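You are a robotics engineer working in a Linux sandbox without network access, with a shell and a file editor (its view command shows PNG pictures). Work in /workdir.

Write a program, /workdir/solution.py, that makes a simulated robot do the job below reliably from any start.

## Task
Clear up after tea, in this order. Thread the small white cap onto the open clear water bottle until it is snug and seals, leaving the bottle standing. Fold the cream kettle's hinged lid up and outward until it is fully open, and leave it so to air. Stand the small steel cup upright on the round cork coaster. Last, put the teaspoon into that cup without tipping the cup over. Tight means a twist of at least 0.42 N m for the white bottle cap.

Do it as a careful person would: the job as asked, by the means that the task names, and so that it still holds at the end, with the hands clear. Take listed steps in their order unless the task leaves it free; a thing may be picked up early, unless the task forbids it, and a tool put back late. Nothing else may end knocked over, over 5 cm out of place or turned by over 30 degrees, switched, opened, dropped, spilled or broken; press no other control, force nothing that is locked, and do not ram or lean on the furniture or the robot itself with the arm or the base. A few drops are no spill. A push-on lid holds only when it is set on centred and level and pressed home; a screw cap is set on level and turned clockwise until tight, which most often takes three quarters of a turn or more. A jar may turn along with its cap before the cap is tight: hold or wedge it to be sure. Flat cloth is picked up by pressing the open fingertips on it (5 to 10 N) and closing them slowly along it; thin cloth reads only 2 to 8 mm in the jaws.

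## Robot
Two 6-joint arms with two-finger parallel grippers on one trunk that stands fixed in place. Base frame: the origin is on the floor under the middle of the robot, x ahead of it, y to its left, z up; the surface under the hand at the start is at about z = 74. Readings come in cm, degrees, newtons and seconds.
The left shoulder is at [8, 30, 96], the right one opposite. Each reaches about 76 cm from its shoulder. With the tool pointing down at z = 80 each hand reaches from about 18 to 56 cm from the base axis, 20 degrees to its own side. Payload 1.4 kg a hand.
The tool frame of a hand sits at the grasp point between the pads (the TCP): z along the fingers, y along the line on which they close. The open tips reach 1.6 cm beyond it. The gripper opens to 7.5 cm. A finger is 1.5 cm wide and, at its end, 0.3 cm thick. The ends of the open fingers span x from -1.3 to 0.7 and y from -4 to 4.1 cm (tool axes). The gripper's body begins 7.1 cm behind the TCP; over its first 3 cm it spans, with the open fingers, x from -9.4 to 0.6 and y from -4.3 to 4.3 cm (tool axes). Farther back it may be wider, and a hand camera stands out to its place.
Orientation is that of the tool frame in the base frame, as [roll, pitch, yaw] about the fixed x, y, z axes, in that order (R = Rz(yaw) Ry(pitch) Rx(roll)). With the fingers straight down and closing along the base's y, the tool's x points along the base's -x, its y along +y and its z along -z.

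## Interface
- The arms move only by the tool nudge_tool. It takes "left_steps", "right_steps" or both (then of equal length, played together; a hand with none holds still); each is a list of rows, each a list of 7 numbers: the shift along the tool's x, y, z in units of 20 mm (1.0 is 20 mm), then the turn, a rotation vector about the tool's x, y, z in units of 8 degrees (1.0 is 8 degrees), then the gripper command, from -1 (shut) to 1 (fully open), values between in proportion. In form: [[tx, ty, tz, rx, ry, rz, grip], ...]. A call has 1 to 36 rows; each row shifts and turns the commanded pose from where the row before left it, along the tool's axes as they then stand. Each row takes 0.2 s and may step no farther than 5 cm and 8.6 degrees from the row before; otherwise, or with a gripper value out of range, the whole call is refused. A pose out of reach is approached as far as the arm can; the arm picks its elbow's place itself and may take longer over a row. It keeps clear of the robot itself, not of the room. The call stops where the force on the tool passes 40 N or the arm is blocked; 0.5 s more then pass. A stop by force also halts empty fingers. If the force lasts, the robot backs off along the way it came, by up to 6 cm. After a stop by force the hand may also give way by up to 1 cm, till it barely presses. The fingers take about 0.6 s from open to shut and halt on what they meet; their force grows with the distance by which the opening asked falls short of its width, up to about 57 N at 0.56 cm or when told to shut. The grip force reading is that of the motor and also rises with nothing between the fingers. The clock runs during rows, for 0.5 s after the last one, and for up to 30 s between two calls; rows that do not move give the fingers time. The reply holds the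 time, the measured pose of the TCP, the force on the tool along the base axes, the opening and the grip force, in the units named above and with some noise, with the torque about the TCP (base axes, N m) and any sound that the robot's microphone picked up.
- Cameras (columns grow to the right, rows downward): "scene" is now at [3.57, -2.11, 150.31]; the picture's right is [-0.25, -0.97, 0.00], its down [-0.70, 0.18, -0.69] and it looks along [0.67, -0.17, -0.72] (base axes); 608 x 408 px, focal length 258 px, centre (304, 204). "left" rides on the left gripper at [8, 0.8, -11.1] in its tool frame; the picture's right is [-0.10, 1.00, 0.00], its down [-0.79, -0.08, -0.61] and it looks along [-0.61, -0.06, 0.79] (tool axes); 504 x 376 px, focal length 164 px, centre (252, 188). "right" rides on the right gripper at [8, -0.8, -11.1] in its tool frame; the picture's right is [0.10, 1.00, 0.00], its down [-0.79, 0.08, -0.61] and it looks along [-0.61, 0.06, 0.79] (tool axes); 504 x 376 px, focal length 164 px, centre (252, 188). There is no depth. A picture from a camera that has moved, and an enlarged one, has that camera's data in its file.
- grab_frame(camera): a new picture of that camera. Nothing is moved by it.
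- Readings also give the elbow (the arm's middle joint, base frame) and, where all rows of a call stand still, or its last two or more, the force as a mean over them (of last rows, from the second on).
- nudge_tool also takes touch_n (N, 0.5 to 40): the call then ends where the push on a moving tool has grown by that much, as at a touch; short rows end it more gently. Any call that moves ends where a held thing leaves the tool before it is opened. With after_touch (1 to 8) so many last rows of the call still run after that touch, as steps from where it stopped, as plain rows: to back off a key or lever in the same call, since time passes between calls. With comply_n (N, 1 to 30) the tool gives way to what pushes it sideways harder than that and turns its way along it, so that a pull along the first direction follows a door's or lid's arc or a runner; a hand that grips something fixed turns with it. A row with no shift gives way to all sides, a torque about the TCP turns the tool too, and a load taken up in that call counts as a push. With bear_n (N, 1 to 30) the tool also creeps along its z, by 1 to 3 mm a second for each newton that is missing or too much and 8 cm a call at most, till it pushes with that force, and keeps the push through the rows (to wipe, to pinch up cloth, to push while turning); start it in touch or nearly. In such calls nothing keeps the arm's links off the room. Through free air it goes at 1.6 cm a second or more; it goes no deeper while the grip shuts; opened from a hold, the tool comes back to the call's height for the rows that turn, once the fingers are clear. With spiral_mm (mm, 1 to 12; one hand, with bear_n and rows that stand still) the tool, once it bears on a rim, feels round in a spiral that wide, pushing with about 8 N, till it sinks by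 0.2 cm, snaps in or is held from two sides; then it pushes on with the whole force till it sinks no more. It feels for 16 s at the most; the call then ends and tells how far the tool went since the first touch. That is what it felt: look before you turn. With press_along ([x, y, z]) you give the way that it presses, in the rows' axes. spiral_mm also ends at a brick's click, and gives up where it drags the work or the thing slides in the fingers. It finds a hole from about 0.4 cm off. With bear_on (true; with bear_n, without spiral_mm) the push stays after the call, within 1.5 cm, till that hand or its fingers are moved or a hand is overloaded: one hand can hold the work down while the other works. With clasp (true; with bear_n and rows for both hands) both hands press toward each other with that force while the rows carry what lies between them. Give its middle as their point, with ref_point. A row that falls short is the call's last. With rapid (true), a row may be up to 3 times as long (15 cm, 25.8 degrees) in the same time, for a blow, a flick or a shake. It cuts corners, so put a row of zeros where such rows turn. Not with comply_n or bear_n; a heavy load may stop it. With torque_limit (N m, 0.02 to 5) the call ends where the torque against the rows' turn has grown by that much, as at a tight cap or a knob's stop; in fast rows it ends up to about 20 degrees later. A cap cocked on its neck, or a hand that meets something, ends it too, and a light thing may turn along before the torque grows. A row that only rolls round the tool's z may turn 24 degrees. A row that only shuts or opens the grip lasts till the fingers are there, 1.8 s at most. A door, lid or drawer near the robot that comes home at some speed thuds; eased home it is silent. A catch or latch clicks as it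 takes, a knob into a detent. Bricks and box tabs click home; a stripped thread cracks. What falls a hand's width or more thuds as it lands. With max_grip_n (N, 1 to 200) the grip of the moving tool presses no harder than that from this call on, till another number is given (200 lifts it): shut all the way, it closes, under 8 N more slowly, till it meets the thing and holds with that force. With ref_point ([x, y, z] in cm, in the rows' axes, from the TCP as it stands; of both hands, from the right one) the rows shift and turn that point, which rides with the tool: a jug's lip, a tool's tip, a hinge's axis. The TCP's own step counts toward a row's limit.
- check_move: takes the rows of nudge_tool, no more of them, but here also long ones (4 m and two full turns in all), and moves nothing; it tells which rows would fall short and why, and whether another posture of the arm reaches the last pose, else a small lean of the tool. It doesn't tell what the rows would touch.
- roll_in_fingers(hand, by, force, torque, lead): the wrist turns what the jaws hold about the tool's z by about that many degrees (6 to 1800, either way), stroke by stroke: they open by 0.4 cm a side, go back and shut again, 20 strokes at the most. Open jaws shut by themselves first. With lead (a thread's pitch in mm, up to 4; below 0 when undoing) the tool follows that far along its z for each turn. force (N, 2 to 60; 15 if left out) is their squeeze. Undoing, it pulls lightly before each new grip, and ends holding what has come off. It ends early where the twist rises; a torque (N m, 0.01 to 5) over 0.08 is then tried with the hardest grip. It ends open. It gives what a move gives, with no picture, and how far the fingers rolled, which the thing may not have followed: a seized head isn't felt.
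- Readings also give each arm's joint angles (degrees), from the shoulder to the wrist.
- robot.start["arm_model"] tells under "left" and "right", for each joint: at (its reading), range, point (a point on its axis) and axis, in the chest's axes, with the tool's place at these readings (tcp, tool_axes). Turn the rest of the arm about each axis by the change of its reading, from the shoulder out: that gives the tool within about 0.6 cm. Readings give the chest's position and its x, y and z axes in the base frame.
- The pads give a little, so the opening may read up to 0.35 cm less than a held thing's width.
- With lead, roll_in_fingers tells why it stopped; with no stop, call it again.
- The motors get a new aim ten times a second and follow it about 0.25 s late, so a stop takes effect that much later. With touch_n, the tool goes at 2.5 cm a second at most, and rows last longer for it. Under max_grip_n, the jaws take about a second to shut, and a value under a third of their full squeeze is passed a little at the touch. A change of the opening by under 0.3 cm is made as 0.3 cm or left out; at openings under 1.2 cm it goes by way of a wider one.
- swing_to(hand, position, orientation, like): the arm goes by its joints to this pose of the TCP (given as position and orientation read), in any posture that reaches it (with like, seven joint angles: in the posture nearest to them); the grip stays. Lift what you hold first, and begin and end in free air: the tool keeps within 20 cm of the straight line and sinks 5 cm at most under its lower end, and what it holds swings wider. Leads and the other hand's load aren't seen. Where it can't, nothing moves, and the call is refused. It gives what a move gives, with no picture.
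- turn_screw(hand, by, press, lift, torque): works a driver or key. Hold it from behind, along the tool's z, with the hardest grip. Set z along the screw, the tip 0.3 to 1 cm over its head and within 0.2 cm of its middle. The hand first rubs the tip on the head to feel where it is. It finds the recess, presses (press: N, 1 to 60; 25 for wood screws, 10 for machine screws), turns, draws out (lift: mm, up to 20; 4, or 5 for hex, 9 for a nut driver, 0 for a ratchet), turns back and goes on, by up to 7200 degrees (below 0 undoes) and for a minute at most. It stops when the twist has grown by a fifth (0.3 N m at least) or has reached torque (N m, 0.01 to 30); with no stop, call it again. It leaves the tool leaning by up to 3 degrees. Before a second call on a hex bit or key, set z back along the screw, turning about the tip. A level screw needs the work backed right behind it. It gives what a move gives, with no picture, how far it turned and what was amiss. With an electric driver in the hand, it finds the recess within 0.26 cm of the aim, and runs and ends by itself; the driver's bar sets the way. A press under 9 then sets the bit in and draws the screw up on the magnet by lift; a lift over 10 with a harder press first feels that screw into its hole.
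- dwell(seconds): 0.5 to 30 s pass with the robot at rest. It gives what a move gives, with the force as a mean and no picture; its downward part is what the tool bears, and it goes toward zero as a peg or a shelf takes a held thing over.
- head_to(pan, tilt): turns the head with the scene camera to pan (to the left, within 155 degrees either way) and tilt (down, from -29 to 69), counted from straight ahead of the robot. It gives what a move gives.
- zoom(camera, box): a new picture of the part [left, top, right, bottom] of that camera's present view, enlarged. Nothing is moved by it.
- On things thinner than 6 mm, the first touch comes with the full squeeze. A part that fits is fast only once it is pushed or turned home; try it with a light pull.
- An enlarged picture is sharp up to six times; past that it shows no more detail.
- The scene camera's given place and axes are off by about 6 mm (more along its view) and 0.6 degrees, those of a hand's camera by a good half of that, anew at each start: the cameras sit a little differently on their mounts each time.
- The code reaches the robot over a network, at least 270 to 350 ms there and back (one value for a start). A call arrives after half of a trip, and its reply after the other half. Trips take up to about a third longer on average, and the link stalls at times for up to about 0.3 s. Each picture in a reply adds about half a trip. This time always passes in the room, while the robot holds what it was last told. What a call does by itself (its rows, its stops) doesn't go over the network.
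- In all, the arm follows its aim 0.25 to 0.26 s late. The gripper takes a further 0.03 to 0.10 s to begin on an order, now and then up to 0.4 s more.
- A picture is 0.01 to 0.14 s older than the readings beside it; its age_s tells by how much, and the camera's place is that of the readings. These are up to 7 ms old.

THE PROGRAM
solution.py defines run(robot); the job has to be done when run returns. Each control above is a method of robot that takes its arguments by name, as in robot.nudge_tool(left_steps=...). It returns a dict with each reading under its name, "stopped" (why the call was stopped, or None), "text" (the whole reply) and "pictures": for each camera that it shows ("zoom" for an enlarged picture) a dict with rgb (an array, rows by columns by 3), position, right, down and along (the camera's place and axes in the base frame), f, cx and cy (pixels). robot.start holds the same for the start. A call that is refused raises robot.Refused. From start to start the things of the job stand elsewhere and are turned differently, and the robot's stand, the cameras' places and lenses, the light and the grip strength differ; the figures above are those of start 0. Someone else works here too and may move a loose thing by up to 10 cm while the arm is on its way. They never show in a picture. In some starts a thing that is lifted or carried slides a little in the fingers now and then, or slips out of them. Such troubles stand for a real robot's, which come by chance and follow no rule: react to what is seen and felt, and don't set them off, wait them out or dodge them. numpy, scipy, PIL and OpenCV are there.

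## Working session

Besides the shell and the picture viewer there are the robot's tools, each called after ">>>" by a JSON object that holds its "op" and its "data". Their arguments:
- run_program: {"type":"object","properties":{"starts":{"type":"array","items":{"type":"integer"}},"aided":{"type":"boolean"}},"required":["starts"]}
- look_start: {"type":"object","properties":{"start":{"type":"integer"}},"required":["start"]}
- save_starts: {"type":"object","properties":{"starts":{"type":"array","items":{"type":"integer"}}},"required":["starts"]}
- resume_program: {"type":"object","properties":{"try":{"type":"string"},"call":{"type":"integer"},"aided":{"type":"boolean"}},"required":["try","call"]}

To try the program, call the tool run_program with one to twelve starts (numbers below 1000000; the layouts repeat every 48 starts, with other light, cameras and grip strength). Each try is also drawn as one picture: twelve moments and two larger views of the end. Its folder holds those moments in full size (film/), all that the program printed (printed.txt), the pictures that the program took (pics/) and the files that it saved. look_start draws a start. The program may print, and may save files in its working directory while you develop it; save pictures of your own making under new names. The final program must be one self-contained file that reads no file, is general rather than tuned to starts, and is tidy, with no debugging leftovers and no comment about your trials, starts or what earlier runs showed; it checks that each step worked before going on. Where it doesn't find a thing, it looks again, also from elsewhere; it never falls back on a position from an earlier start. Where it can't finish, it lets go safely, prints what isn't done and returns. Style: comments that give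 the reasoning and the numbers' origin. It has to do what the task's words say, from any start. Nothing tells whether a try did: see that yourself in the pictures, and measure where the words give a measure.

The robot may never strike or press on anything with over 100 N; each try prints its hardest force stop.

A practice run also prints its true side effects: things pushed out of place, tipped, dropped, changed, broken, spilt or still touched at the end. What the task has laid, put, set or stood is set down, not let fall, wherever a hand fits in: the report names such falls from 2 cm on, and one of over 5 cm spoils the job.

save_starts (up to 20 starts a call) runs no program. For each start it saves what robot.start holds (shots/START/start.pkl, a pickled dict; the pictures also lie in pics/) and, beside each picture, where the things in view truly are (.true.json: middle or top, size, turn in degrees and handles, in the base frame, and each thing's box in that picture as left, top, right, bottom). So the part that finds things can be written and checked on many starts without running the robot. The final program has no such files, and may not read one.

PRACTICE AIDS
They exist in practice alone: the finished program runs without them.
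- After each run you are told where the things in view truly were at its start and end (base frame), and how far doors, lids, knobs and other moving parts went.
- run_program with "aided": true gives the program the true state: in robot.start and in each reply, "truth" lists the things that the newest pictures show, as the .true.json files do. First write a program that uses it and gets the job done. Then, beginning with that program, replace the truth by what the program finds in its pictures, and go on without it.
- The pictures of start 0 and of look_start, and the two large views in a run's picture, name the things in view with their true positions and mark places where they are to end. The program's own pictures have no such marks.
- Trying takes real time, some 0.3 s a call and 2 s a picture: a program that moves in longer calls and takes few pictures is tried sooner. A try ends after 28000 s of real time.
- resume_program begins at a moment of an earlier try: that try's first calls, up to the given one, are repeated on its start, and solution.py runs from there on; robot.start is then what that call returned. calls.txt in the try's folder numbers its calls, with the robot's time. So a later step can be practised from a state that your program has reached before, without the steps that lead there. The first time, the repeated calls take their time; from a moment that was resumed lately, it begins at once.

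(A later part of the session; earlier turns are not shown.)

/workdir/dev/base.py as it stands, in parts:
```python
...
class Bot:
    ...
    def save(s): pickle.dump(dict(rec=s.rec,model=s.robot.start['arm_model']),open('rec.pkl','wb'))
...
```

```bash
cd /workdir && sed -n 1,131p dev/src/70_bottle.py
```

```text
# ---------------------------------------------------------------------------- step 1: the cap

CAP_LEANS = np.arange(0, 56, 5.0)
CAP_WIDTHS = (4.0, 4.5)  # the opening reads 4.2 on the cap, and less on the bare neck
CAP_GAP = 5.6  # the jaws' opening when they pass round the cap
NECK_SEARCH = [np.zeros(3), *0.45 * level([180, 0, 60, 240, 120, 300]), *0.8 * level([150, 330, 210, 30, 90, 270])]
CAP_TWIST = 0.72  # N m: the 0.42 that are asked, up to 0.15 of joint friction in the reading, and as much to spare


def on_cap(rig, heading, lean):
    """The left hand's grip on the cap while that is on the neck."""
    return pinch(rig.things["bottle"].p + CAP_SEAT * UP, heading, lean)


def plan_sweeps(rig, holder):
    """For each of CAP_LEANS, the first and last heading of the left hand's widest sweep round the neck."""
    headings = np.arange(120, -150, -5.0)
    lean, heading = grid(CAP_LEANS, headings)
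    poses = on_cap(rig, heading, lean)
    margins = [rig.arms["left"].margin(poses.shifted(up * UP), gap=CAP_GAP, but=["bottle", "cap"], other_arm=holder)
               for up in (-0.3, 3.2)]
    sweeps = np.zeros((len(CAP_LEANS), 2))
    for k, free in enumerate((np.minimum(*margins) > 0.5).reshape(len(CAP_LEANS), -1)):
        runs = np.flatnonzero(np.diff(np.r_[0, free, 0])).reshape(-1, 2)
        if len(runs):
            first, end = runs[np.diff(runs).argmax()]
            spare = max(0, end - first - 25) // 2  # 120 degrees are enough
            sweeps[k] = headings[first + spare], headings[end - 1 - spare]
    return sweeps


def plan_cap(rig, holder):
    """The cost of the best way to take the cap and turn it, and that way: heading, lean, first and last heading.

    The hand keeps its lean from the table to the neck, which keeps the cap level. A sweep has to
    exceed the 20 degrees or so by which the arm winds up against a tight cap.
    """
    heading, lean = grid(range(-120, 121, 10), CAP_LEANS)
    first, last = np.resize(plan_sweeps(rig, holder), (len(lean), 2)).T
    margin = 2.0 * (first - last >= 35)
    cost = 0.015 * lean + 100 / np.maximum(first - last, 1) + 0.002 * np.abs(heading)
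    if rig.cap == "off":
        arm, grips = rig.arms["left"], pinch(rig.things["cap"].p + 0.2 * UP, heading, lean)
        cost += 0.4 * arm.stretch(grips)
        for above in (grips, grips.shifted(6 * UP)):
            margin = np.minimum(margin, arm.margin(above, gap=6.5, but=["cap"], touch=["table"], other_arm=holder))
    cost = np.where(margin > 0.3, cost - margin, np.inf)
    return cost.min(), np.column_stack([heading, lean, first, last])[cost.argmin()]


def plan_hold(rig):
    """The right hand's grip on the bottle that leaves the left one the most room, and the left one's way.

    The hand lies nearly level: steeper, its body would meet the bottle. Its camera then hangs
    below it, which keeps the grip high, just under the bottle's shoulder.
    """
    arm = rig.arms["right"]
    heading, lean, spare = grid(range(-10, 130, 8), (79, 85, 91), (1.0, 1.8))
    height = 10.7 * np.sin(np.radians(lean)) - 11.9 * np.cos(np.radians(lean)) + spare
    grips = placing([-0.3, 0, 0.7], rig.things["bottle"].p + height[:, None] * UP, aim(heading, lean))
    margin = np.minimum.reduce([arm.margin(grips.shifted(-back * level(heading)), gap=OPEN, but=but)
                                for back, but in ((0, ["bottle"]), (3.5, ["bottle"]), (7, []))])
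    cost, cap_ways = np.full(len(margin), np.inf), {}
    for k in np.flatnonzero(margin > 0.3):
        cost[k], cap_ways[k] = plan_cap(rig, arm.balls(arm.joints(grips[k]), gap=6.7))
    k = best_of(np.minimum(margin, 1.2), cost, "hold the bottle and cap it")
    log("hold", heading[k], lean[k], height[k].round(1), margin[k].round(2), cost[k].round(2), "cap", cap_ways[k])
    return grips[k], cap_ways[k]


def hold_bottle(rig, grip):
    """Takes the bottle by its body where it stands, so that it can't turn with the cap.

    The open jaws pass it with 3 mm a side. The calibration is less sure than that for a level hand,
    so the last word on the grip is with the hand's own camera.
    """
    arm, ahead = rig.arms["right"], level(heading_of(grip.R))
    arm.jaws(OPEN)
    arm.travel(grip.shifted(-7 * ahead))
    grip = grip.shifted(look_again(rig, "bottle", ["scene"]).p)
    arm.reach(grip.shifted(-4 * ahead))
    rig.picture("right")
    axes = np.array([ahead, np.cross(UP, ahead), UP])
    ways = np.block([[axes * [[1], [1], [0.7]], 0 * axes], [0 * axes[:2], 1.5 * axes[:2]]])
    seen = max((rig.look("bottle", "right", ways=ways, reach=reach, any_edge=True) for reach in (0.4, 0.8)),
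               key=lambda thing: thing.fit)
    log("hand sees bottle", axes @ (seen.pose.at(11 * UP) - rig.things["bottle"].pose.at(11 * UP)), turn_of(seen.pose.R @ rig.things["bottle"].pose.R.T), seen.fit, seen.shown, tr("water bottle"))
    if not seen.is_there and np.linalg.norm(look_again(rig, "bottle", ["scene"]).p) > 0.3:
        raise Setback("the bottle isn't before the fingers")
    if seen.fit > 0.35:  # before a bright wall, one side of the clear bottle may not show
        grip = seen.pose @ rig.things["bottle"].pose.inverse() @ grip
        arm.reach(grip.shifted(-4 * ahead))
    arm.engaged = True
    arm.reach(grip, step=0.6, within=0.35)  # finer corrections would only roll the bottle along a finger
    arm.jaws(0, squeeze=HARDEST)  # the bottle is stiff, and under 35 N it would roll out at the cap's twist
    if arm.gap < 6.2:
        raise Setback("the bottle isn't between the fingers")
    # The grip shifts and tilts the bottle a little; it is the neck's place that counts from here on.
    now = rig.look("bottle", ways=np.diag([0.5, 0.5, 0, 1.0, 1.0, 0]))
    log("held bottle", rig.things["bottle"].p, now.pose.at([0, 0, BOTTLE_HEIGHT]), now.fit, now.shown, tr("water bottle"))
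    if now.is_there and now.fit > 0.8:
        rig.things["bottle"].pose = Pose([*now.pose.at([0, 0, BOTTLE_HEIGHT])[:2], TABLE], np.eye(3))


def feel_onto_neck(arm, mouth, heading):
    """Sets the cap on the neck's mouth and circles it there under 3 N. True if it drops over the neck.

    Twisting it to and fro keeps it from sticking. That has to end soon after the drop, as a twist
    back past the thread's start takes the bottle along.
    """
    def over(height, angle=0.0):
        aside = 0.3 * ramp(angle, 0, 90) * level(angle)
        return arm.load.upright(mouth + aside + height * UP, heading + 12 * (level(1.5 * angle)[0] - 1))

    def has_dropped():
        return arm.pose.at(arm.load.held.p)[2] < mouth[2] - 0.5

    arm.reach(over(0.5), within=0.15)
    arm.slide(over(-0.2), step=0.3)
    for end in range(60, 481, 60):
        arm.follow([arm.joints(over(-0.2, angle)) for angle in range(end - 45, end + 1, 15)], push=[0, 0, -3, 0, 0, 0])
        log("  ring", end, arm.pose.at(arm.load.held.p) - mouth)
        if has_dropped():
            break
    arm.slide(arm.load.upright(mouth - 1.3 * UP, heading_of(arm.pose.R)), step=0.3)
    log("seat", end, arm.pose.at(arm.load.held.p) - mouth)
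    if has_dropped():
        return True
    arm.slide(over(1.3), step=0.6)
```

>>> {"op": "resume_program", "data": {"try": "071_start46", "call": 104}}

```text
start 46: the program ran to its end; ended at 155 s after 0 calls; force stops 1, the hardest at 40 N; side effects: water bottle is still touched; picture: runs/073_start46/film.png
truly, at the start (base frame, cm): water bottle middle [46.0, 18.7, 82.9], turned -62.0 degrees; kettle lid middle [71.3, -5.6, 93.9], turned to -0.0 degrees (shut 0.0, open 82.0); steel cup middle [42.1, -22.9, 76.6], turned 73.0 degrees; coaster middle [53.1, -5.2, 74.3], turned 70.0 degrees; teaspoon middle [43.0, -8.1, 74.7], turned -92.0 degrees; white bottle cap middle [61.0, 20.3, 74.8], turned -180.0 degrees; kettle switch middle [76.5, -15.4, 76.2], turned to -0.0 degrees (shut 0.0, open 14.0); kettle middle [74.1, -5.7, 83.8], turned 0.0 degrees
truly, at the end (base frame, cm): water bottle middle [46.0, 18.9, 83.0], turned -63.0 degrees; kettle lid middle [71.3, -5.6, 93.9], turned to -0.0 degrees (shut 0.0, open 82.0); steel cup middle [42.1, -22.9, 76.6], turned 73.0 degrees; coaster middle [53.1, -5.2, 74.3], turned 70.0 degrees; teaspoon middle [43.0, -8.1, 74.7], turned -92.0 degrees; white bottle cap middle [45.9, 18.8, 91.8], turned -137.0 degrees; kettle middle [74.1, -5.7, 83.8], turned 0.0 degrees; wipe pack lid middle [84.5, 31.5, 79.0], turned to -0.0 degrees (shut 0.0, open 150.0); wet wipe pack middle [84.5, 31.5, 76.6], turned 112.0 degrees
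truly, parts that move: kettle lid turns from 0 (shut) to 82 (open) degrees: -0 at the start, -0 to -0 on the way, -0 at the end; kettle switch turns from 0 (shut) to 14 (open) degrees: -0 at the start, -0 to -0 on the way, -0 at the end; wipe pack lid turns from 0 (shut) to 150 (open) degrees: -0 at the start, -0 to -0 on the way, -0 at the end
None {'left_force': [-3.2, 0.7, -0.4], 'left_ft_torque': [-0.04, -0.01, -0.05], 'left_finger_gap': 5.59, 'left_finger_force': 0.0, 'right_force': [-0.1, -0.7, 0.1], 'right_ft_torque': [-0.04, 0.02, -0.06], 'right_finger_gap': 6.29, 'right_finger_force': 53.3}
```

```bash
cd /workdir && cat > solution.py <<'E'
def run(robot):
    print(robot.start.get("text"))
E
```

```text
(no output)
```

>>> {"op": "resume_program", "data": {"try": "071_start46", "call": 98}}

```text
start 46: the program ran to its end; ended at 147 s after 0 calls; force stops 1, the hardest at 40 N; side effects: water bottle is still touched; water bottle/cap is still touched; picture: runs/074_start46/film.png
truly, at the start (base frame, cm): water bottle middle [46.0, 18.7, 82.9], turned -62.0 degrees; kettle lid middle [71.3, -5.6, 93.9], turned to -0.0 degrees (shut 0.0, open 82.0); steel cup middle [42.1, -22.9, 76.6], turned 73.0 degrees; coaster middle [53.1, -5.2, 74.3], turned 70.0 degrees; teaspoon middle [43.0, -8.1, 74.7], turned -92.0 degrees; white bottle cap middle [61.0, 20.3, 74.8], turned -180.0 degrees; kettle switch middle [76.5, -15.4, 76.2], turned to -0.0 degrees (shut 0.0, open 14.0); kettle middle [74.1, -5.7, 83.8], turned 0.0 degrees
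truly, at the end (base frame, cm): water bottle middle [46.0, 18.9, 83.0], turned -63.0 degrees; kettle lid middle [71.3, -5.6, 93.9], turned to -0.0 degrees (shut 0.0, open 82.0); steel cup middle [42.1, -22.9, 76.6], turned 73.0 degrees; coaster middle [53.1, -5.2, 74.3], turned 70.0 degrees; teaspoon middle [43.0, -8.1, 74.7], turned -92.0 degrees; white bottle cap middle [45.9, 18.8, 91.8], turned -137.0 degrees; kettle middle [74.1, -5.7, 83.8], turned 0.0 degrees; wipe pack lid middle [84.5, 31.5, 79.0], turned to -0.0 degrees (shut 0.0, open 150.0); wet wipe pack middle [84.5, 31.5, 76.6], turned 112.0 degrees
truly, parts that move: kettle lid turns from 0 (shut) to 82 (open) degrees: -0 at the start, -0 to -0 on the way, -0 at the end; kettle switch turns from 0 (shut) to 14 (open) degrees: -0 at the start, -0 to -0 on the way, -0 at the end; wipe pack lid turns from 0 (shut) to 150 (open) degrees: -0 at the start, -0 to -0 on the way, -0 at the end
time_s: 147.1
left_position: [45.49, 18.41, 92.86]
left_orientation: [179.5, 21.8, -166.1]
left_force: [-1.4, 0.2, 0.3]
left_ft_torque: [-0.12, 0.1, -0.01]
left_finger_gap: 4.18
left_finger_force: 42.9
left_joint angles: [18.0, 22.5, 0.0, 89.1, 49.9, 101.7, 30.1]
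left_elbow: [17.51, 26.29, 120.41]
right_position: [44.22, 18.9, 89.0]
right_orientation: [13.5, 84.9, 51.2]
right_force: [-0.2, -0.9, 0.1]
right_ft_torque: [-0.03, -0.02, 0.04]
right_finger_gap: 6.29
right_finger_force: 53.7
right_joint angles: [57.1, 54.1, 0.0, 103.0, -72.3, 109.4, -0.6]
right_elbow: [18.71, -10.4, 111.51]
left joints allow a turn about the tool's z of: [150.0, -90.0]
chest position: [-0.02, -0.01, 96.01]
chest axes: [[1.0, 0.0, 0.0], [0.0, 1.0, 0.0], [0.0, 0.0, 1.0]]
head pan, tilt: [0.0, 55.0]
stops so far: 1, the hardest at 40 N
stopped in row 4 (right hand): the force on the tool passed its limit at 40 N (the readings are from after the stop); the commanded pose is now the measured one
```

```bash
cd /workdir && cp dev/final_v15.py solution.py && python3 dev/lint.py && ls runs | sed 's/.*start//' | sort -n | uniq | tail -3 | tr '\n' ' '
```

```text
undefined []
216 220 223 
```

>>> {"op": "run_program", "data": {"starts": [480,483,489,501,516,520]}}

```text
start 480: the program ran to its end; ended at 602 s after 412 calls; force stops 0; side effects: none; picture: runs/075_start480/film.png
truly, at the start (base frame, cm): water bottle middle [45.2, 2.3, 82.9], turned 82.0 degrees; kettle lid middle [65.2, -9.9, 93.9], turned to -0.0 degrees (shut 0.0, open 82.0); steel cup middle [46.9, -33.3, 76.6], turned 36.0 degrees; coaster middle [47.6, -8.7, 74.3], turned 169.0 degrees; teaspoon middle [36.5, -13.0, 74.7], turned 81.0 degrees; white bottle cap middle [54.9, 16.0, 74.8], turned -180.0 degrees; wipe pack lid middle [69.5, 36.5, 79.0], turned to -0.0 degrees (shut 0.0, open 150.0); wet wipe pack middle [69.5, 36.5, 76.6], turned 112.0 degrees; battery middle [55.5, -56.0, 74.5], turned 90.0 degrees; kettle switch middle [70.4, -19.7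, 76.2], turned to -0.0 degrees (shut 0.0, open 14.0); battery middle [58.0, -56.0, 74.5], turned -100.0 degrees; kettle middle [68.0, -10.0, 83.8], turned 0.0 degrees; drying cloth middle [72.9, -42.2, 74.1], its own corners [[83.5, -26.3, 74.2], [57.9, -31.3, 74.5], [62.7, -57.2, 74.1], [88.2, -52.1, 74.3]], 100% lying open; used battery box middle [53.0, -65.5, 76.2], turned -180.0 degrees
truly, at the end (base frame, cm): water bottle middle [45.9, 2.8, 82.9], turned 79.0 degrees; kettle lid middle [70.2, -10.1, 99.6], turned to 81.7 degrees (shut 0.0, open 82.0); steel cup middle [47.2, -8.5, 77.2], turned 38.0 degrees; coaster middle [47.6, -8.7, 74.3], turned 169.0 degrees; teaspoon middle [49.2, -10.6, 79.4], turned 136.0 degrees; white bottle cap middle [45.9, 2.8, 91.3], turned 83.0 degrees; battery middle [55.5, -56.0, 74.5], turned 90.0 degrees; battery middle [58.0, -56.0, 74.5], turned -100.0 degrees; used battery box middle [53.0, -65.5, 76.2], turned -180.0 degrees
truly, parts that move: kettle lid turns from 0 (shut) to 82 (open) degrees: -0 at the start, -0 to 82 on the way, 81.7 at the end; wipe pack lid turns from 0 (shut) to 150 (open) degrees: -0 at the start, -0 to -0 on the way, -0 at the end; kettle switch turns from 0 (shut) to 14 (open) degrees: -0 at the start, -0 to -0 on the way, 0 at the end
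Setback: the cap isn't on the neck.
Setback: the cap isn't to be seen.
All is done.

start 483: the program ran to its end; ended at 474 s after 312 calls; force stops 0; side effects: none; picture: runs/075_start483/film.png
truly, at the start (base frame, cm): water bottle middle [41.3, 8.6, 82.9], turned 54.0 degrees; kettle lid middle [64.5, 8.1, 93.9], turned to -0.0 degrees (shut 0.0, open 82.0); steel cup middle [55.5, -23.4, 76.6], turned 111.0 degrees; coaster middle [51.3, -4.7, 74.3], turned 46.0 degrees; teaspoon middle [42.8, -16.1, 74.7], turned 101.0 degrees; white bottle cap middle [38.8, 19.2, 74.8], turned -135.0 degrees; wipe pack lid middle [37.5, 53.8, 79.0], turned to -0.0 degrees (shut 0.0, open 150.0); wet wipe pack middle [37.4, 53.7, 76.6], turned 157.0 degrees; steel flask middle [63.0, 52.9, 84.6], turned 105.0 degrees; kettle middle [66.5, 10.1, 83.8], turned 45.0 degrees; blue bottle cap middle [76.1, 32.2, 89.8], turned -135.0 degrees; frosted bottle middle [76.1, 32.2, 82.1], turned -135.0 degrees; white strainer collar middle [55.5, 64.5, 75.8], turned -135.0 degrees; crumpled wipe middle [48.7, 71.2, 74.8], its own corners [[51.7, 77.5, 74.5], [43.8, 73.5, 75.0], [44.7, 64.2, 74.9], [55.6, 76.0, 74.3]], 51% lying open
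truly, at the end (base frame, cm): water bottle middle [41.3, 9.0, 82.9], turned 53.0 degrees; kettle lid middle [68.0, 11.6, 99.6], turned to 82.0 degrees (shut 0.0, open 82.0); steel cup middle [51.1, -4.6, 77.2], turned 110.0 degrees; coaster middle [51.3, -4.7, 74.3], turned 46.0 degrees; teaspoon middle [53.7, -5.9, 79.4], turned 148.0 degrees; wipe pack lid middle [37.5, 53.8, 79.0], turned to -0.0 degrees (shut 0.0, open 150.0); wet wipe pack middle [37.4, 53.7, 76.6], turned 157.0 degrees; white bottle cap middle [41.3, 9.0, 91.3], turned 41.0 degrees; steel flask middle [63.0, 52.9, 84.6], turned 105.0 degrees
truly, parts that move: kettle lid turns from 0 (shut) to 82 (open) degrees: -0 at the start, -0 to 82 on the way, 82 at the end; wipe pack lid turns from 0 (shut) to 150 (open) degrees: -0 at the start, -0 to -0 on the way, -0 at the end; kettle switch turns from 0 (shut) to 14 (open) degrees: -0 at the start, -0 to -0 on the way, 0 at the end
All is done.

start 489: the program ran to its end; ended at 504 s after 311 calls; force stops 0; side effects: none; picture: runs/075_start489/film.png
truly, at the start (base frame, cm): water bottle middle [41.8, 15.5, 82.9], turned -170.0 degrees; kettle lid middle [61.3, -8.4, 93.9], turned to -0.0 degrees (shut 0.0, open 82.0); steel cup middle [41.4, -25.2, 76.6], turned 55.0 degrees; coaster middle [42.4, -7.6, 74.3], turned -68.0 degrees; teaspoon middle [29.9, 3.6, 74.7], turned 118.0 degrees; white bottle cap middle [51.0, 17.5, 74.8], turned -180.0 degrees; kettle switch middle [66.5, -18.2, 76.2], turned to -0.0 degrees (shut 0.0, open 14.0); battery middle [60.5, -51.0, 74.5], turned 90.0 degrees; kettle middle [64.1, -8.5, 83.8], turned 0.0 degrees; battery middle [63.0, -51.0, 74.5], turned -100.0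 degrees; wipe pack lid middle [74.5, 41.5, 79.0], turned to -0.0 degrees (shut 0.0, open 150.0); used battery box middle [58.0, -60.5, 76.2], turned -180.0 degrees; wet wipe pack middle [74.5, 41.5, 76.6], turned 112.0 degrees; drying cloth middle [77.9, -37.2, 74.1], its own corners [[88.5, -21.3, 74.2], [62.9, -26.3, 74.5], [67.7, -52.2, 74.1], [93.2, -47.1, 74.3]], 100% lying open
truly, at the end (base frame, cm): water bottle middle [42.0, 15.6, 82.9], turned -171.0 degrees; kettle lid middle [66.3, -8.5, 99.6], turned to 81.7 degrees (shut 0.0, open 82.0); steel cup middle [41.8, -7.2, 77.2], turned 68.0 degrees; coaster middle [42.4, -7.6, 74.3], turned -68.0 degrees; teaspoon middle [41.7, -10.1, 79.4], turned 89.0 degrees; white bottle cap middle [42.0, 15.6, 91.3], turned 83.0 degrees; battery middle [60.5, -51.0, 74.5], turned 90.0 degrees; used battery box middle [58.0, -60.5, 76.2], turned -180.0 degrees; battery middle [63.0, -51.0, 74.5], turned -100.0 degrees
truly, parts that move: kettle lid turns from 0 (shut) to 82 (open) degrees: -0 at the start, -0 to 82 on the way, 81.7 at the end; kettle switch turns from 0 (shut) to 14 (open) degrees: -0 at the start, -0 to -0 on the way, 0 at the end; wipe pack lid turns from 0 (shut) to 150 (open) degrees: -0 at the start, -0 to -0 on the way, -0 at the end
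All is done.

start 501: the program ran to its end; ended at 657 s after 450 calls; force stops 0; side effects: water bottle tipped; water bottle was pushed out of place; picture: runs/075_start501/film.png
truly, at the start (base frame, cm): water bottle middle [44.6, 7.3, 82.9], turned 152.0 degrees; kettle lid middle [64.6, 8.1, 93.9], turned to -0.0 degrees (shut 0.0, open 82.0); steel cup middle [59.2, -20.6, 76.6], turned -69.0 degrees; coaster middle [50.3, -3.2, 74.3], turned -55.0 degrees; teaspoon middle [33.9, -6.5, 74.7], turned -58.0 degrees; white bottle cap middle [38.9, 19.1, 74.8], turned -135.0 degrees; wipe pack lid middle [37.5, 53.8, 79.0], turned to -0.0 degrees (shut 0.0, open 150.0); wet wipe pack middle [37.4, 53.7, 76.6], turned 157.0 degrees; steel flask middle [63.0, 52.9, 84.6], turned 105.0 degrees; kettle middle [66.6, 10.0, 83.8], turned 45.0 degrees; blue bottle cap middle [76.2, 32.2, 89.8], turned -135.0 degrees; frosted bottle middle [76.2, 32.2, 82.1], turned -135.0 degrees; white strainer collar middle [55.5, 64.5, 75.8], turned -135.0 degrees; crumpled wipe middle [48.7, 71.2, 74.8], its own corners [[51.7, 77.5, 74.5], [43.8, 73.5, 75.0], [44.7, 64.2, 74.9], [55.6, 76.0, 74.3]], 51% lying open; kettle switch middle [75.1, 4.9, 76.2], turned to -0.0 degrees (shut 0.0, open 14.0)
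truly, at the end (base frame, cm): water bottle middle [47.5, 18.9, 77.4], turned 164.0 degrees; kettle lid middle [68.0, 11.3, 99.6], turned to 82.0 degrees (shut 0.0, open 82.0); steel cup middle [50.0, -3.1, 77.2], turned -53.0 degrees; coaster middle [50.3, -3.2, 74.3], turned -55.0 degrees; teaspoon middle [52.9, -3.3, 79.4], turned -180.0 degrees; wipe pack lid middle [37.5, 53.8, 79.0], turned to -0.0 degrees (shut 0.0, open 150.0); wet wipe pack middle [37.4, 53.7, 76.6], turned 157.0 degrees; white bottle cap middle [49.8, 26.9, 77.5], turned 163.0 degrees; steel flask middle [63.0, 52.9, 84.6], turned 105.0 degrees
truly, parts that move: kettle lid turns from 0 (shut) to 82 (open) degrees: -0 at the start, -0 to 82 on the way, 82 at the end; wipe pack lid turns from 0 (shut) to 150 (open) degrees: -0 at the start, -0 to -0 on the way, -0 at the end; kettle switch turns from 0 (shut) to 14 (open) degrees: -0 at the start, -0 to -0 on the way, 0 at the end
Setback: the left hand was held up on its way.
All is done.

start 516: the program ran to its end; ended at 513 s after 336 calls; force stops 0; side effects: none; picture: runs/075_start516/film.png
truly, at the start (base frame, cm): water bottle middle [61.5, 13.0, 82.9], turned 178.0 degrees; kettle lid middle [71.2, -4.9, 93.9], turned to -0.0 degrees (shut 0.0, open 82.0); steel cup middle [48.6, -28.6, 76.6], turned -6.0 degrees; coaster middle [45.4, 2.6, 74.3], turned 135.0 degrees; teaspoon middle [40.4, -16.6, 74.7], turned -100.0 degrees; white bottle cap middle [60.9, 21.0, 74.8], turned -180.0 degrees; battery middle [60.5, -51.0, 74.5], turned 90.0 degrees; battery middle [63.0, -51.0, 74.5], turned -100.0 degrees; used battery box middle [58.0, -60.5, 76.2], turned -180.0 degrees; wipe pack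 lid middle [74.5, 41.5, 79.0], turned to -0.0 degrees (shut 0.0, open 150.0); wet wipe pack middle [74.5, 41.5, 76.6], turned 112.0 degrees; drying cloth middle [77.9, -37.2, 74.1], its own corners [[88.5, -21.3, 74.2], [62.9, -26.3, 74.5], [67.7, -52.2, 74.1], [93.2, -47.1, 74.3]], 100% lying open; kettle switch middle [76.4, -14.7, 76.2], turned to -0.0 degrees (shut 0.0, open 14.0); kettle middle [74.0, -5.0, 83.8], turned 0.0 degrees
truly, at the end (base frame, cm): water bottle middle [61.7, 13.3, 82.9], turned 177.0 degrees; kettle lid middle [76.1, -4.9, 99.6], turned to 81.8 degrees (shut 0.0, open 82.0); steel cup middle [45.0, 2.2, 77.2], turned -3.0 degrees; coaster middle [45.4, 2.6, 74.3], turned 135.0 degrees; teaspoon middle [45.6, 5.2, 79.5], turned -105.0 degrees; battery middle [60.5, -51.0, 74.5], turned 90.0 degrees; white bottle cap middle [61.7, 13.3, 91.3], turned 175.0 degrees; used battery box middle [58.0, -60.5, 76.2], turned -180.0 degrees; battery middle [63.0, -51.0, 74.5], turned -100.0 degrees
truly, parts that move: kettle lid turns from 0 (shut) to 82 (open) degrees: -0 at the start, -0 to 82 on the way, 81.8 at the end; wipe pack lid turns from 0 (shut) to 150 (open) degrees: -0 at the start, -0 to -0 on the way, -0 at the end; kettle switch turns from 0 (shut) to 14 (open) degrees: -0 at the start, -0 to -0 on the way, 0 at the end
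All is done.

start 520: the program ran to its end; ended at 458 s after 309 calls; force stops 0; side effects: none; picture: runs/075_start520/film.png
truly, at the start (base frame, cm): water bottle middle [37.3, 11.7, 82.9], turned 165.0 degrees; kettle lid middle [61.7, -9.9, 93.9], turned to -0.0 degrees (shut 0.0, open 82.0); steel cup middle [53.6, -36.6, 76.6], turned -75.0 degrees; coaster middle [44.1, -6.8, 74.3], turned -121.0 degrees; teaspoon middle [34.4, -10.0, 74.7], turned -90.0 degrees; white bottle cap middle [51.4, 16.0, 74.8], turned -180.0 degrees; kettle switch middle [66.9, -19.7, 76.2], turned to -0.0 degrees (shut 0.0, open 14.0); kettle middle [64.5, -10.0, 83.8], turned 0.0 degrees; battery middle [65.5, -56.0, 74.5], turned 90.0 degrees; battery middle [68.0, -56.0, 74.5], turned -100.0 degrees; wipe pack lid middle [79.5, 36.5, 79.0], turned to -0.0 degrees (shut 0.0, open 150.0); wet wipe pack middle [79.5, 36.5, 76.6], turned 112.0 degrees; used battery box middle [63.0, -65.5, 76.2], turned -180.0 degrees
truly, at the end (base frame, cm): water bottle middle [37.5, 11.7, 82.9], turned 165.0 degrees; kettle lid middle [66.7, -9.8, 99.6], turned to 81.8 degrees (shut 0.0, open 82.0); steel cup middle [43.1, -7.0, 77.2], turned -60.0 degrees; coaster middle [44.1, -6.8, 74.3], turned -121.0 degrees; teaspoon middle [43.8, -4.1, 79.5], turned -108.0 degrees; white bottle cap middle [37.5, 11.7, 91.3], turned 123.0 degrees
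truly, parts that move: kettle lid turns from 0 (shut) to 82 (open) degrees: -0 at the start, -0 to 82 on the way, 81.8 at the end; kettle switch turns from 0 (shut) to 14 (open) degrees: -0 at the start, -0 to -0 on the way, 0 at the end; wipe pack lid turns from 0 (shut) to 150 (open) degrees: -0 at the start, -0 to -0 on the way, -0 at the end
All is done.
```

View /workdir/runs/075_start501/film.png

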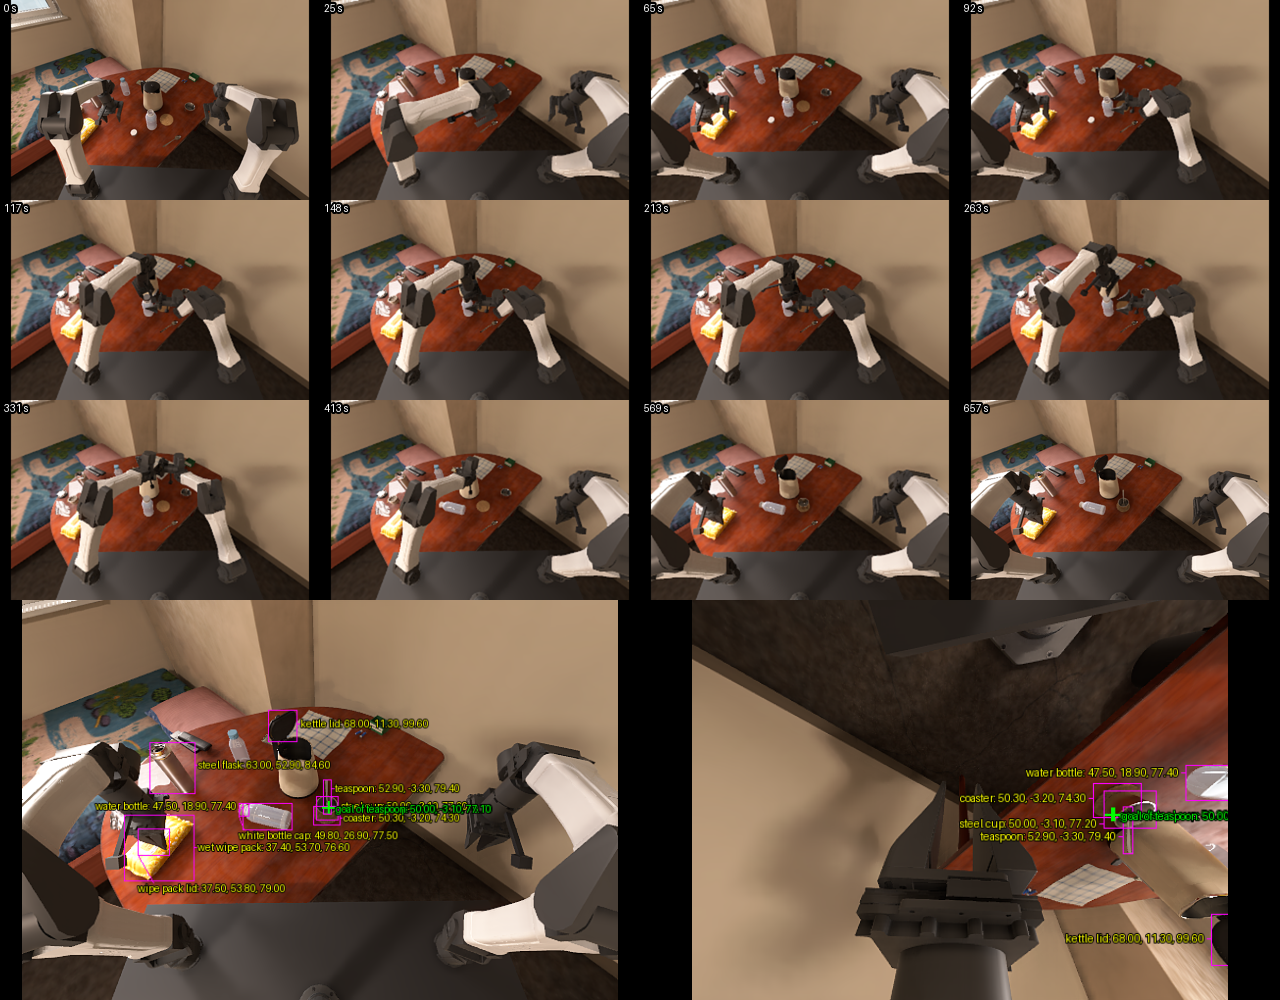

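```bash
cd /workdir && cat > dev/calls.sh <<'E'
#!/bin/bash
# calls.sh RUN : compact list of calls with durations
awk '{d=$2-p; p=$2; t=substr($4,1,2); printf "%s:%s%.1f ", $1, (t=="nu"?"":t), d; if ($1%20==0) printf "(%ss)\n", $2}' /workdir/runs/$1*/calls.txt; echo
E
chmod +x dev/calls.sh; dev/calls.sh 075_start501 | sed -n 3,18p; cat dev/src/65_find.py; sed -n 40,200p dev/src/60_rig.py
```

```text
41:zo0.6 42:zo0.5 43:zo0.6 44:zo0.5 45:zo0.5 46:zo0.5 47:zo5.3 48:zo0.5 49:zo0.5 50:zo0.4 51:zo0.5 52:zo0.5 53:zo0.5 54:zo0.5 55:zo0.5 56:3.2 57:5.8 58:zo0.4 59:1.6 60:gr0.3 (88.3s)
61:zo0.5 62:zo0.5 63:1.2 64:1.0 65:2.3 66:1.7 67:zo0.3 68:1.4 69:4.1 70:gr0.3 71:zo0.6 72:1.6 73:gr0.4 74:zo0.5 75:2.0 76:1.7 77:1.7 78:zo0.3 79:3.7 80:zo0.3 (114.4s)
81:1.2 82:1.3 83:1.5 84:1.8 85:1.4 86:1.1 87:1.2 88:1.4 89:1.0 90:1.1 91:1.0 92:1.8 93:1.6 94:1.5 95:1.6 96:1.4 97:1.5 98:1.4 99:1.4 100:1.5 (142.1s)
101:1.4 102:1.4 103:1.4 104:1.5 105:1.4 106:1.5 107:1.2 108:1.1 109:1.2 110:5.0 111:1.0 112:1.9 113:1.6 114:1.6 115:1.5 116:1.5 117:1.4 118:1.5 119:1.4 120:1.5 (174.1s)
121:1.4 122:1.4 123:1.5 124:1.4 125:1.5 126:1.4 127:1.2 128:1.0 129:1.3 130:5.0 131:1.1 132:1.7 133:1.7 134:1.4 135:1.5 136:1.4 137:1.5 138:1.4 139:1.5 140:1.4 (205.8s)
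141:1.4 142:1.5 143:1.4 144:1.4 145:1.6 146:1.4 147:1.4 148:1.0 149:1.4 150:5.0 151:1.1 152:1.7 153:1.6 154:1.5 155:1.4 156:1.4 157:1.4 158:1.5 159:1.4 160:1.5 (237.8s)
161:1.4 162:1.5 163:1.2 164:1.2 165:1.0 166:1.1 167:1.0 168:1.2 169:2.0 170:1.1 171:1.8 172:1.6 173:1.0 174:1.2 175:2.3 176:1.0 177:1.2 178:2.5 179:4.2 180:5.9 (273.2s)
181:zo0.3 182:zo0.5 183:zo0.4 184:zo0.5 185:zo0.5 186:zo0.6 187:zo0.5 188:zo0.5 189:1.6 190:6.2 191:zo0.3 192:2.7 193:1.7 194:1.4 195:7.4 196:2.3 197:1.6 198:2.3 199:1.2 200:2.2 (307.9s)
201:1.2 202:2.2 203:1.3 204:2.2 205:1.4 206:2.2 207:1.2 208:2.3 209:2.6 210:1.0 211:1.9 212:1.6 213:2.5 214:1.0 215:1.2 216:2.3 217:1.4 218:2.9 219:dw1.3 220:sw1.0 (342.6s)
221:dw1.9 222:zo0.3 223:zo0.4 224:zo0.5 225:zo0.7 226:zo0.5 227:zo0.5 228:zo0.5 229:zo0.4 230:1.3 231:1.2 232:2.5 233:4.8 234:6.6 235:zo0.4 236:zo0.4 237:zo0.6 238:zo0.5 239:zo0.5 240:zo0.5 (367.6s)
241:zo0.5 242:zo0.5 243:zo0.5 244:zo0.5 245:zo0.5 246:zo0.6 247:zo0.5 248:zo0.5 249:2.6 250:gr0.3 251:zo0.6 252:gr0.5 253:zo0.5 254:zo0.6 255:zo0.4 256:2.6 257:2.5 258:gr0.3 259:zo0.7 260:gr0.4 (383.7s)
261:zo0.6 262:2.8 263:4.8 264:gr0.3 265:zo0.7 266:5.0 267:zo0.3 268:zo0.6 269:zo0.4 270:1.8 271:6.5 272:zo0.3 273:2.6 274:1.2 275:1.2 276:6.6 277:2.5 278:1.6 279:2.3 280:1.2 (427.0s)
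281:2.2 282:1.3 283:2.2 284:2.2 285:1.0 286:1.7 287:1.4 288:1.0 289:2.4 290:1.1 291:1.2 292:2.2 293:1.5 294:2.4 295:2.9 296:2.2 297:4.3 298:2.2 299:5.3 300:6.4 (474.1s)
301:zo0.3 302:zo0.5 303:zo0.5 304:zo0.5 305:zo0.6 306:zo0.5 307:zo0.5 308:zo0.5 309:zo0.5 310:zo0.5 311:zo0.5 312:zo0.5 313:zo0.5 314:zo0.5 315:2.6 316:gr0.3 317:zo0.7 318:gr0.5 319:zo0.7 320:zo0.5 (486.3s)
321:zo0.5 322:2.6 323:2.4 324:1.1 325:gr0.3 326:zo0.7 327:gr0.4 328:zo0.6 329:2.8 330:4.8 331:gr0.4 332:zo0.7 333:5.0 334:zo0.3 335:2.6 336:3.7 337:gr0.4 338:zo0.5 339:1.6 340:gr0.3 (518.0s)
341:zo0.6 342:2.0 343:2.5 344:1.7 345:zo0.3 346:3.3 347:1.0 348:gr0.4 349:zo0.6 350:zo0.4 351:1.4 352:1.1 353:1.9 354:1.0 355:1.2 356:2.5 357:gr0.3 358:zo0.6 359:4.8 360:zo0.4 (546.0s)

    def mask_things(self, view, name, place=None):
        """Masks the loads and the other things; with a `place`, only things that may stand before it."""
        for other_name, other in self.things.items():
            away = np.linalg.norm((other.p - view.pose.p)[:2])
            before = place is None or (other_name != "coaster" and away < np.linalg.norm((place - view.pose.p)[:2]) + 3)
            if other_name != name and before:
                other.hide(view)
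        for arm in self.arms.values():
            if arm.load:
                balls = arm.load.balls()
                view.hide_balls(arm.pose.at(balls[:, :3]), balls[:, 3])

    def look(self, name, camera="scene", guess=None, **how):
        """Fits a thing anew in a close-up of the place where it was, or where it is guessed to be."""
        thing = guess or self.things[name]
        view = self.close_up(camera, thing.points(), 2.0)
        self.mask_things(view, name, thing.p)
        return thing.fitted(view, **how)

    def search(self, name, camera="scene"):
        """Searches all of the table that a camera shows. True if the thing is found; it is then noted."""
        if camera == "scene":
            view = self.close_up(camera, [[18, -40, TABLE], [18, 40, TABLE], [80, 0, TABLE + 23]])
        else:
            view = self.picture(camera)
        self.mask_things(view, name)
        spots = CHART[::2, ::2].reshape(-1, 3)
        spots = spots[(np.hypot(spots[:, 0], spots[:, 1]) < 86) & (np.abs(spots[:, 1]) < 52)]
        coaster = name != "coaster" and self.things.get("coaster")
        for guess in scan(view, SHAPES[name], spots):
            if coaster and np.linalg.norm(guess.p - coaster.p) < COASTER_RADIUS:
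                guess.pose = guess.pose.shifted(COASTER_HEIGHT * UP)
            thing = self.look(name, camera, guess) if guess.fit > 0.3 else guess
            # A find takes more proof than a thing in its old place; the spoon's handle alone looks like any strip.
            if thing.fit > 0.7 and thing.shown > (0.8 if name == "spoon" else 0.25):
                log("found", name, camera, thing.p, thing.fit, thing.shown, tr(NAMES[name]))
                thing = self.whole_kettle(thing) if name == "kettle" else thing
                if thing:
                    self.things[name] = thing
                    return True
        return False

    def whole_kettle(self, body):
        """The kettle with its turn, or None. The head sees that roughly by the dark top, and finely by the handle."""
        before = self.things.get("kettle")
        if before and before.shape is OPEN_KETTLE:  # the raised lid hides the handle
            return Thing(OPEN_KETTLE, Pose(body.p, before.pose.R), body.fit, body.shown)
        view = self.close_up("scene", body.pose.at(lathe((10, 0), (14, 21))))
        self.mask_things(view, "kettle", body.p)
        rough = scan(view, KETTLE, body.p[None])
        if not rough:
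            return None
        view.hide_hull(body.points())
        turns = np.arange(-30, 31, 6)  # a glint on the lid may mislead the rough turn by 25 degrees
        fits = [Thing(KETTLE, rough[0].pose.swung(body.p, about(2, turn))).fitted(view, TURNED) for turn in turns]
        best = fits[np.argmax([handle.fit for handle in fits] - 0.005 * np.abs(turns))]
        log("kettle turn", bearing(rough[0].pose.R[:, 0]), bearing(best.pose.R[:, 0]), best.fit)
        return Thing(KETTLE, best.pose, body.fit, body.shown)

    def spot(self, name, camera="scene"):
        """Looks for a thing where it was and, if it is gone, all over the table. True if its place is known.

        A thing that is merely hidden counts as still there. One that is gone stays noted as an
        obstacle, but unconfirmed.
        """
        if camera != "scene":
            self.sight(self.arms[camera])
        if name in self.things:
            before, now = self.things[name], self.look(name, camera)
            log("spot", name, camera, now.p, now.fit, now.shown, tr(NAMES[name]))
            if now.is_there:
                self.things[name] = now
            elif now.is_gone:
                self.things[name] = Thing(before.shape, before.pose)
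        return self.is_known(name) or self.search(name, camera)

    def is_known(self, name):
        return name in self.things and self.things[name].is_there

    def locate(self, name):
        """Where a thing is. If the head doesn't find it, the arms make way, and then look themselves."""
        free = [arm for arm in self.arms.values() if not arm.engaged]
        seen = self.is_known(name)
        if not seen:
            for arm in free:
                arm.park()
            seen = self.spot(name)
        for x, y, z, heading, lean in ((45, 32, 101, -10, 42), (48, 8, 103, -25, 42), (32, 15, 100, -40, 15)):
            for arm in free:
                lookout = Pose([x, y * SIDE[arm.hand], z], aim(heading * SIDE[arm.hand], lean))
                if not seen and arm.margin(lookout) > 1:
                    arm.travel(lookout)
                    seen = self.spot(name, arm.hand)
                    arm.park()
        if not seen:
            self.things.pop(name, None)
            raise Setback(f"the {name} isn't to be seen")
        return self.things[name]

    def survey(self):
        """Brings the places of all known things up to date, as far as the head sees them."""
        for name in list(self.things):
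            self.spot(name)
            if hand != camera:
                view.hide_balls(*arm.balls())
        return view

    def close_up(self, camera, points, margin=1.0):
        """A view enlarged so that it holds the points with `margin` cm to spare."""
        whole = self.whole[camera]
        pose = whole.pose if camera == "scene" else self.arms[camera].camera(self.arms[camera].q)
        points = np.reshape(points, (-1, 3))
        pixels = whole.project(points, pose)
        spare = margin * whole.f / max(((points - pose.p) @ pose.R[:, 2]).min(), 5)
        low, high = pixels.min(0) - spare, pixels.max(0) + spare
        size = whole.size * np.clip(((high - low) / whole.size).max(), 1 / 6, 1)
        corner = np.clip((low + high - size) / 2, 0, whole.size - size)
        return self.picture(camera, [*corner, *(corner + size)])

    def sight(self, arm, rough=False):
        """A whole picture from a free hand, whose grain also refines that arm's calibration."""
        view = self.picture(arm.hand)
        found = (not rough and register(self.chart, view, rough=False)) or register(self.chart, view, rough=True)
        if found and (rough or np.linalg.norm(view.pose.error_to(found[0])[:3]) < 2.0):
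            some = np.linspace(0, len(found[1]) - 1, min(40, len(found[1]) // 2)).astype(int)
            arm.sightings.append((arm.q, found[1][some], found[2][some]))
            arm.refit()
            view.pose = arm.camera(arm.q)
        return view

    def draw_chart(self, views):
        """Merges the grain in the head's views; sharper views count more."""
        layers = [(*grain(view), view.f ** 2) for view in views]
        weight = sum(shown * sharp for _, shown, sharp in layers)
        merged = sum(streaks * shown * sharp for streaks, shown, sharp in layers) / (weight + 1)
        self.chart = merged.astype(np.float32), (weight > 0).astype(np.float32)

    def calibrate(self):
        """Finds the errors of both arms and of the head's camera.

        The table's grain is the target: the head charts it, and the hands look at it from postures
        that work all joints. These lie above the bottle's height and short of the kettle.
        """
        for arm in self.arms.values():
            arm.sightings.clear()
            arm.slide(arm.pose.shifted((98 - arm.pose.p[2]) * UP))
            arm.park()
        self.call("head_to", pan=0, tilt=55)
        self.picture("scene")
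        views = [self.close_up("scene", [[18, y, TABLE], [18, y + 45, TABLE], [80, y + 22, TABLE]]) for y in (-45, 0)]
        self.draw_chart(views)
        for hand, arm in self.arms.items():
            side = SIDE[hand]
            self.sight(arm, rough=True)
            for x, y, z, heading, lean, bank in ((36, 24, 98, 65, 0, 0), (45, 22, 101, -5, 42, 0),
                                                 (43, 2, 100, -35, 22, 0), (30, 4, 98, -60, 5, 20),
                                                 (34, 16, 98, -100, 0, 0), (26, 24, 98, -20, 5, -22)):
                arm.travel(Pose([x, y * side, z], aim(heading * side, lean, bank * side)))
                self.sight(arm, rough=True)
            arm.park()
            if len(arm.sightings) < 3:
                raise Setback(f"the {hand} hand's camera shows too little of the table")
        head, arms = views[0].pose, list(self.arms.values())

        def ground(head_error):
            """Where charted points truly lie, if the head's camera is off by so much."""
            return lambda points: on_table(head.corrected(head_error), (points - head.p) @ head.R)

        def misses(x):
            parts = [x[:6] / 0.6]
            for arm, errors in zip(arms, x[6:].reshape(2, -1)):
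                parts += arm.grain_misses(errors, ground(x[:6])) + [(errors - ERROR_USUAL) / ERROR_SPREAD]
            return np.concatenate(parts)

        x = least_squares(misses, np.concatenate([np.zeros(6)] + [arm.errors for arm in arms]), max_nfev=10).x
        for arm, errors in zip(arms, x[6:].reshape(2, -1)):
            arm.errors = errors
            arm.sightings = [(q, rays, ground(x[:6])(points)) for q, rays, points in arm.sightings]
        self.head_error = x[:6]
        for view in views + [self.whole["scene"]]:
            view.pose = view.given.corrected(self.head_error)
        self.draw_chart(views)
```

```bash
cd /workdir && cat > solution.py <<'E'
from PIL import Image
def run(robot):
    s = robot.start
    print({k: s[k] for k in s if k.startswith(("left", "right")) and not k.endswith(("torque", "finger_force", "elbow"))}, s["text"].split("\n")[-1])
    r = robot.zoom(camera="scene", box=[190, 70, 390, 220]); Image.fromarray(r["pictures"]["zoom"]["rgb"]).save("x_scene.png")
    print([(t["name"], t["centre"], t.get("tilt")) for t in r.get("truth", []) if t["name"] in ("water bottle", "kettle", "kettle lid")])
    for c in ("left", "right"):
        Image.fromarray(robot.grab_frame(camera=c)["pictures"][c]["rgb"]).save(f"x_{c}.png")
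E
```

```text
(no output)
```

>>> {"op": "resume_program", "data": {"try": "075_start501", "call": 217, "aided": true}}

```text
start 501: the program ran to its end; ended at 339 s after 3 calls; force stops 0; side effects: kettle lid is still touched; picture: runs/076_start501/film.png
truly, at the start (base frame, cm): water bottle middle [44.6, 7.3, 82.9], turned 152.0 degrees; kettle lid middle [64.6, 8.1, 93.9], turned to -0.0 degrees (shut 0.0, open 82.0); steel cup middle [59.2, -20.6, 76.6], turned -69.0 degrees; coaster middle [50.3, -3.2, 74.3], turned -55.0 degrees; teaspoon middle [33.9, -6.5, 74.7], turned -58.0 degrees; white bottle cap middle [38.9, 19.1, 74.8], turned -135.0 degrees; wipe pack lid middle [37.5, 53.8, 79.0], turned to -0.0 degrees (shut 0.0, open 150.0); wet wipe pack middle [37.4, 53.7, 76.6], turned 157.0 degrees; steel flask middle [63.0, 52.9, 84.6], turned 105.0 degrees; kettle middle [66.6, 10.0, 83.8], turned 45.0 degrees; blue bottle cap middle [76.2, 32.2, 89.8], turned -135.0 degrees; frosted bottle middle [76.2, 32.2, 82.1], turned -135.0 degrees; white strainer collar middle [55.5, 64.5, 75.8], turned -135.0 degrees; crumpled wipe middle [48.7, 71.2, 74.8], its own corners [[51.7, 77.5, 74.5], [43.8, 73.5, 75.0], [44.7, 64.2, 74.9], [55.6, 76.0, 74.3]], 51% lying open; kettle switch middle [75.1, 4.9, 76.2], turned to -0.0 degrees (shut 0.0, open 14.0)
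truly, at the end (base frame, cm): water bottle middle [44.9, 7.4, 82.9], turned 151.0 degrees; kettle lid middle [65.0, 8.4, 96.8], turned to 30.2 degrees (shut 0.0, open 82.0); steel cup middle [59.2, -20.6, 76.6], turned -69.0 degrees; coaster middle [50.3, -3.2, 74.3], turned -55.0 degrees; teaspoon middle [33.9, -6.5, 74.7], turned -58.0 degrees; kettle middle [66.5, 9.8, 83.8], turned 44.0 degrees; white bottle cap middle [44.9, 7.4, 91.3], turned 147.0 degrees; blue bottle cap middle [76.2, 32.2, 89.8], turned -135.0 degrees; frosted bottle middle [76.2, 32.2, 82.1], turned -135.0 degrees; toothpick tray middle [90.2, 21.6, 74.4], turned -115.0 degrees; drying cloth middle [95.5, 0.5, 74.1], its own corners [[91.8, 19.2, 74.2], [77.3, -2.4, 74.5], [98.9, -17.3, 74.1], [113.4, 4.3, 74.3]], 100% lying open
truly, parts that move: kettle lid turns from 0 (shut) to 82 (open) degrees: -0 at the start, -0 to 35.8 on the way, 30.2 at the end; wipe pack lid turns from 0 (shut) to 150 (open) degrees: -0 at the start, -0 to -0 on the way, -0 at the end; kettle switch turns from 0 (shut) to 14 (open) degrees: -0 at the start, -0 to -0 on the way, 0 at the end
{'left_position': [57.88, 6.31, 102.52], 'left_orientation': [-143.8, 72.7, -127.0], 'left_force': [4.2, -2.0, 0.4], 'left_mean force': [5.28, -3.51, 0.59], 'left_finger_gap': 0.0, 'left_joint angles': [36.0, 28.1, 0.0, 89.1, -5.6, 139.4, 27.1], 'right_position': [64.65, 4.19, 95.44], 'right_orientation': [-147.4, 85.3, -71.4], 'right_force': [-6.9, -2.8, 1.2], 'right_mean force': [-7.0, -3.2, 0.42], 'right_finger_gap': 0.0, 'right_joint angles': [18.7, 63.6, 0.0, 53.4, -19.7, 32.9, -8.7], "left joints allow a turn about the tool's z of": [140.0, -90.0]} head pan, tilt: [-0.1, 55.0]
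[('water bottle', [44.9, 7.4, 82.9], 0), ('kettle lid', [65.0, 8.4, 96.8], None), ('kettle', [66.5, 9.8, 83.8], 0)]
```

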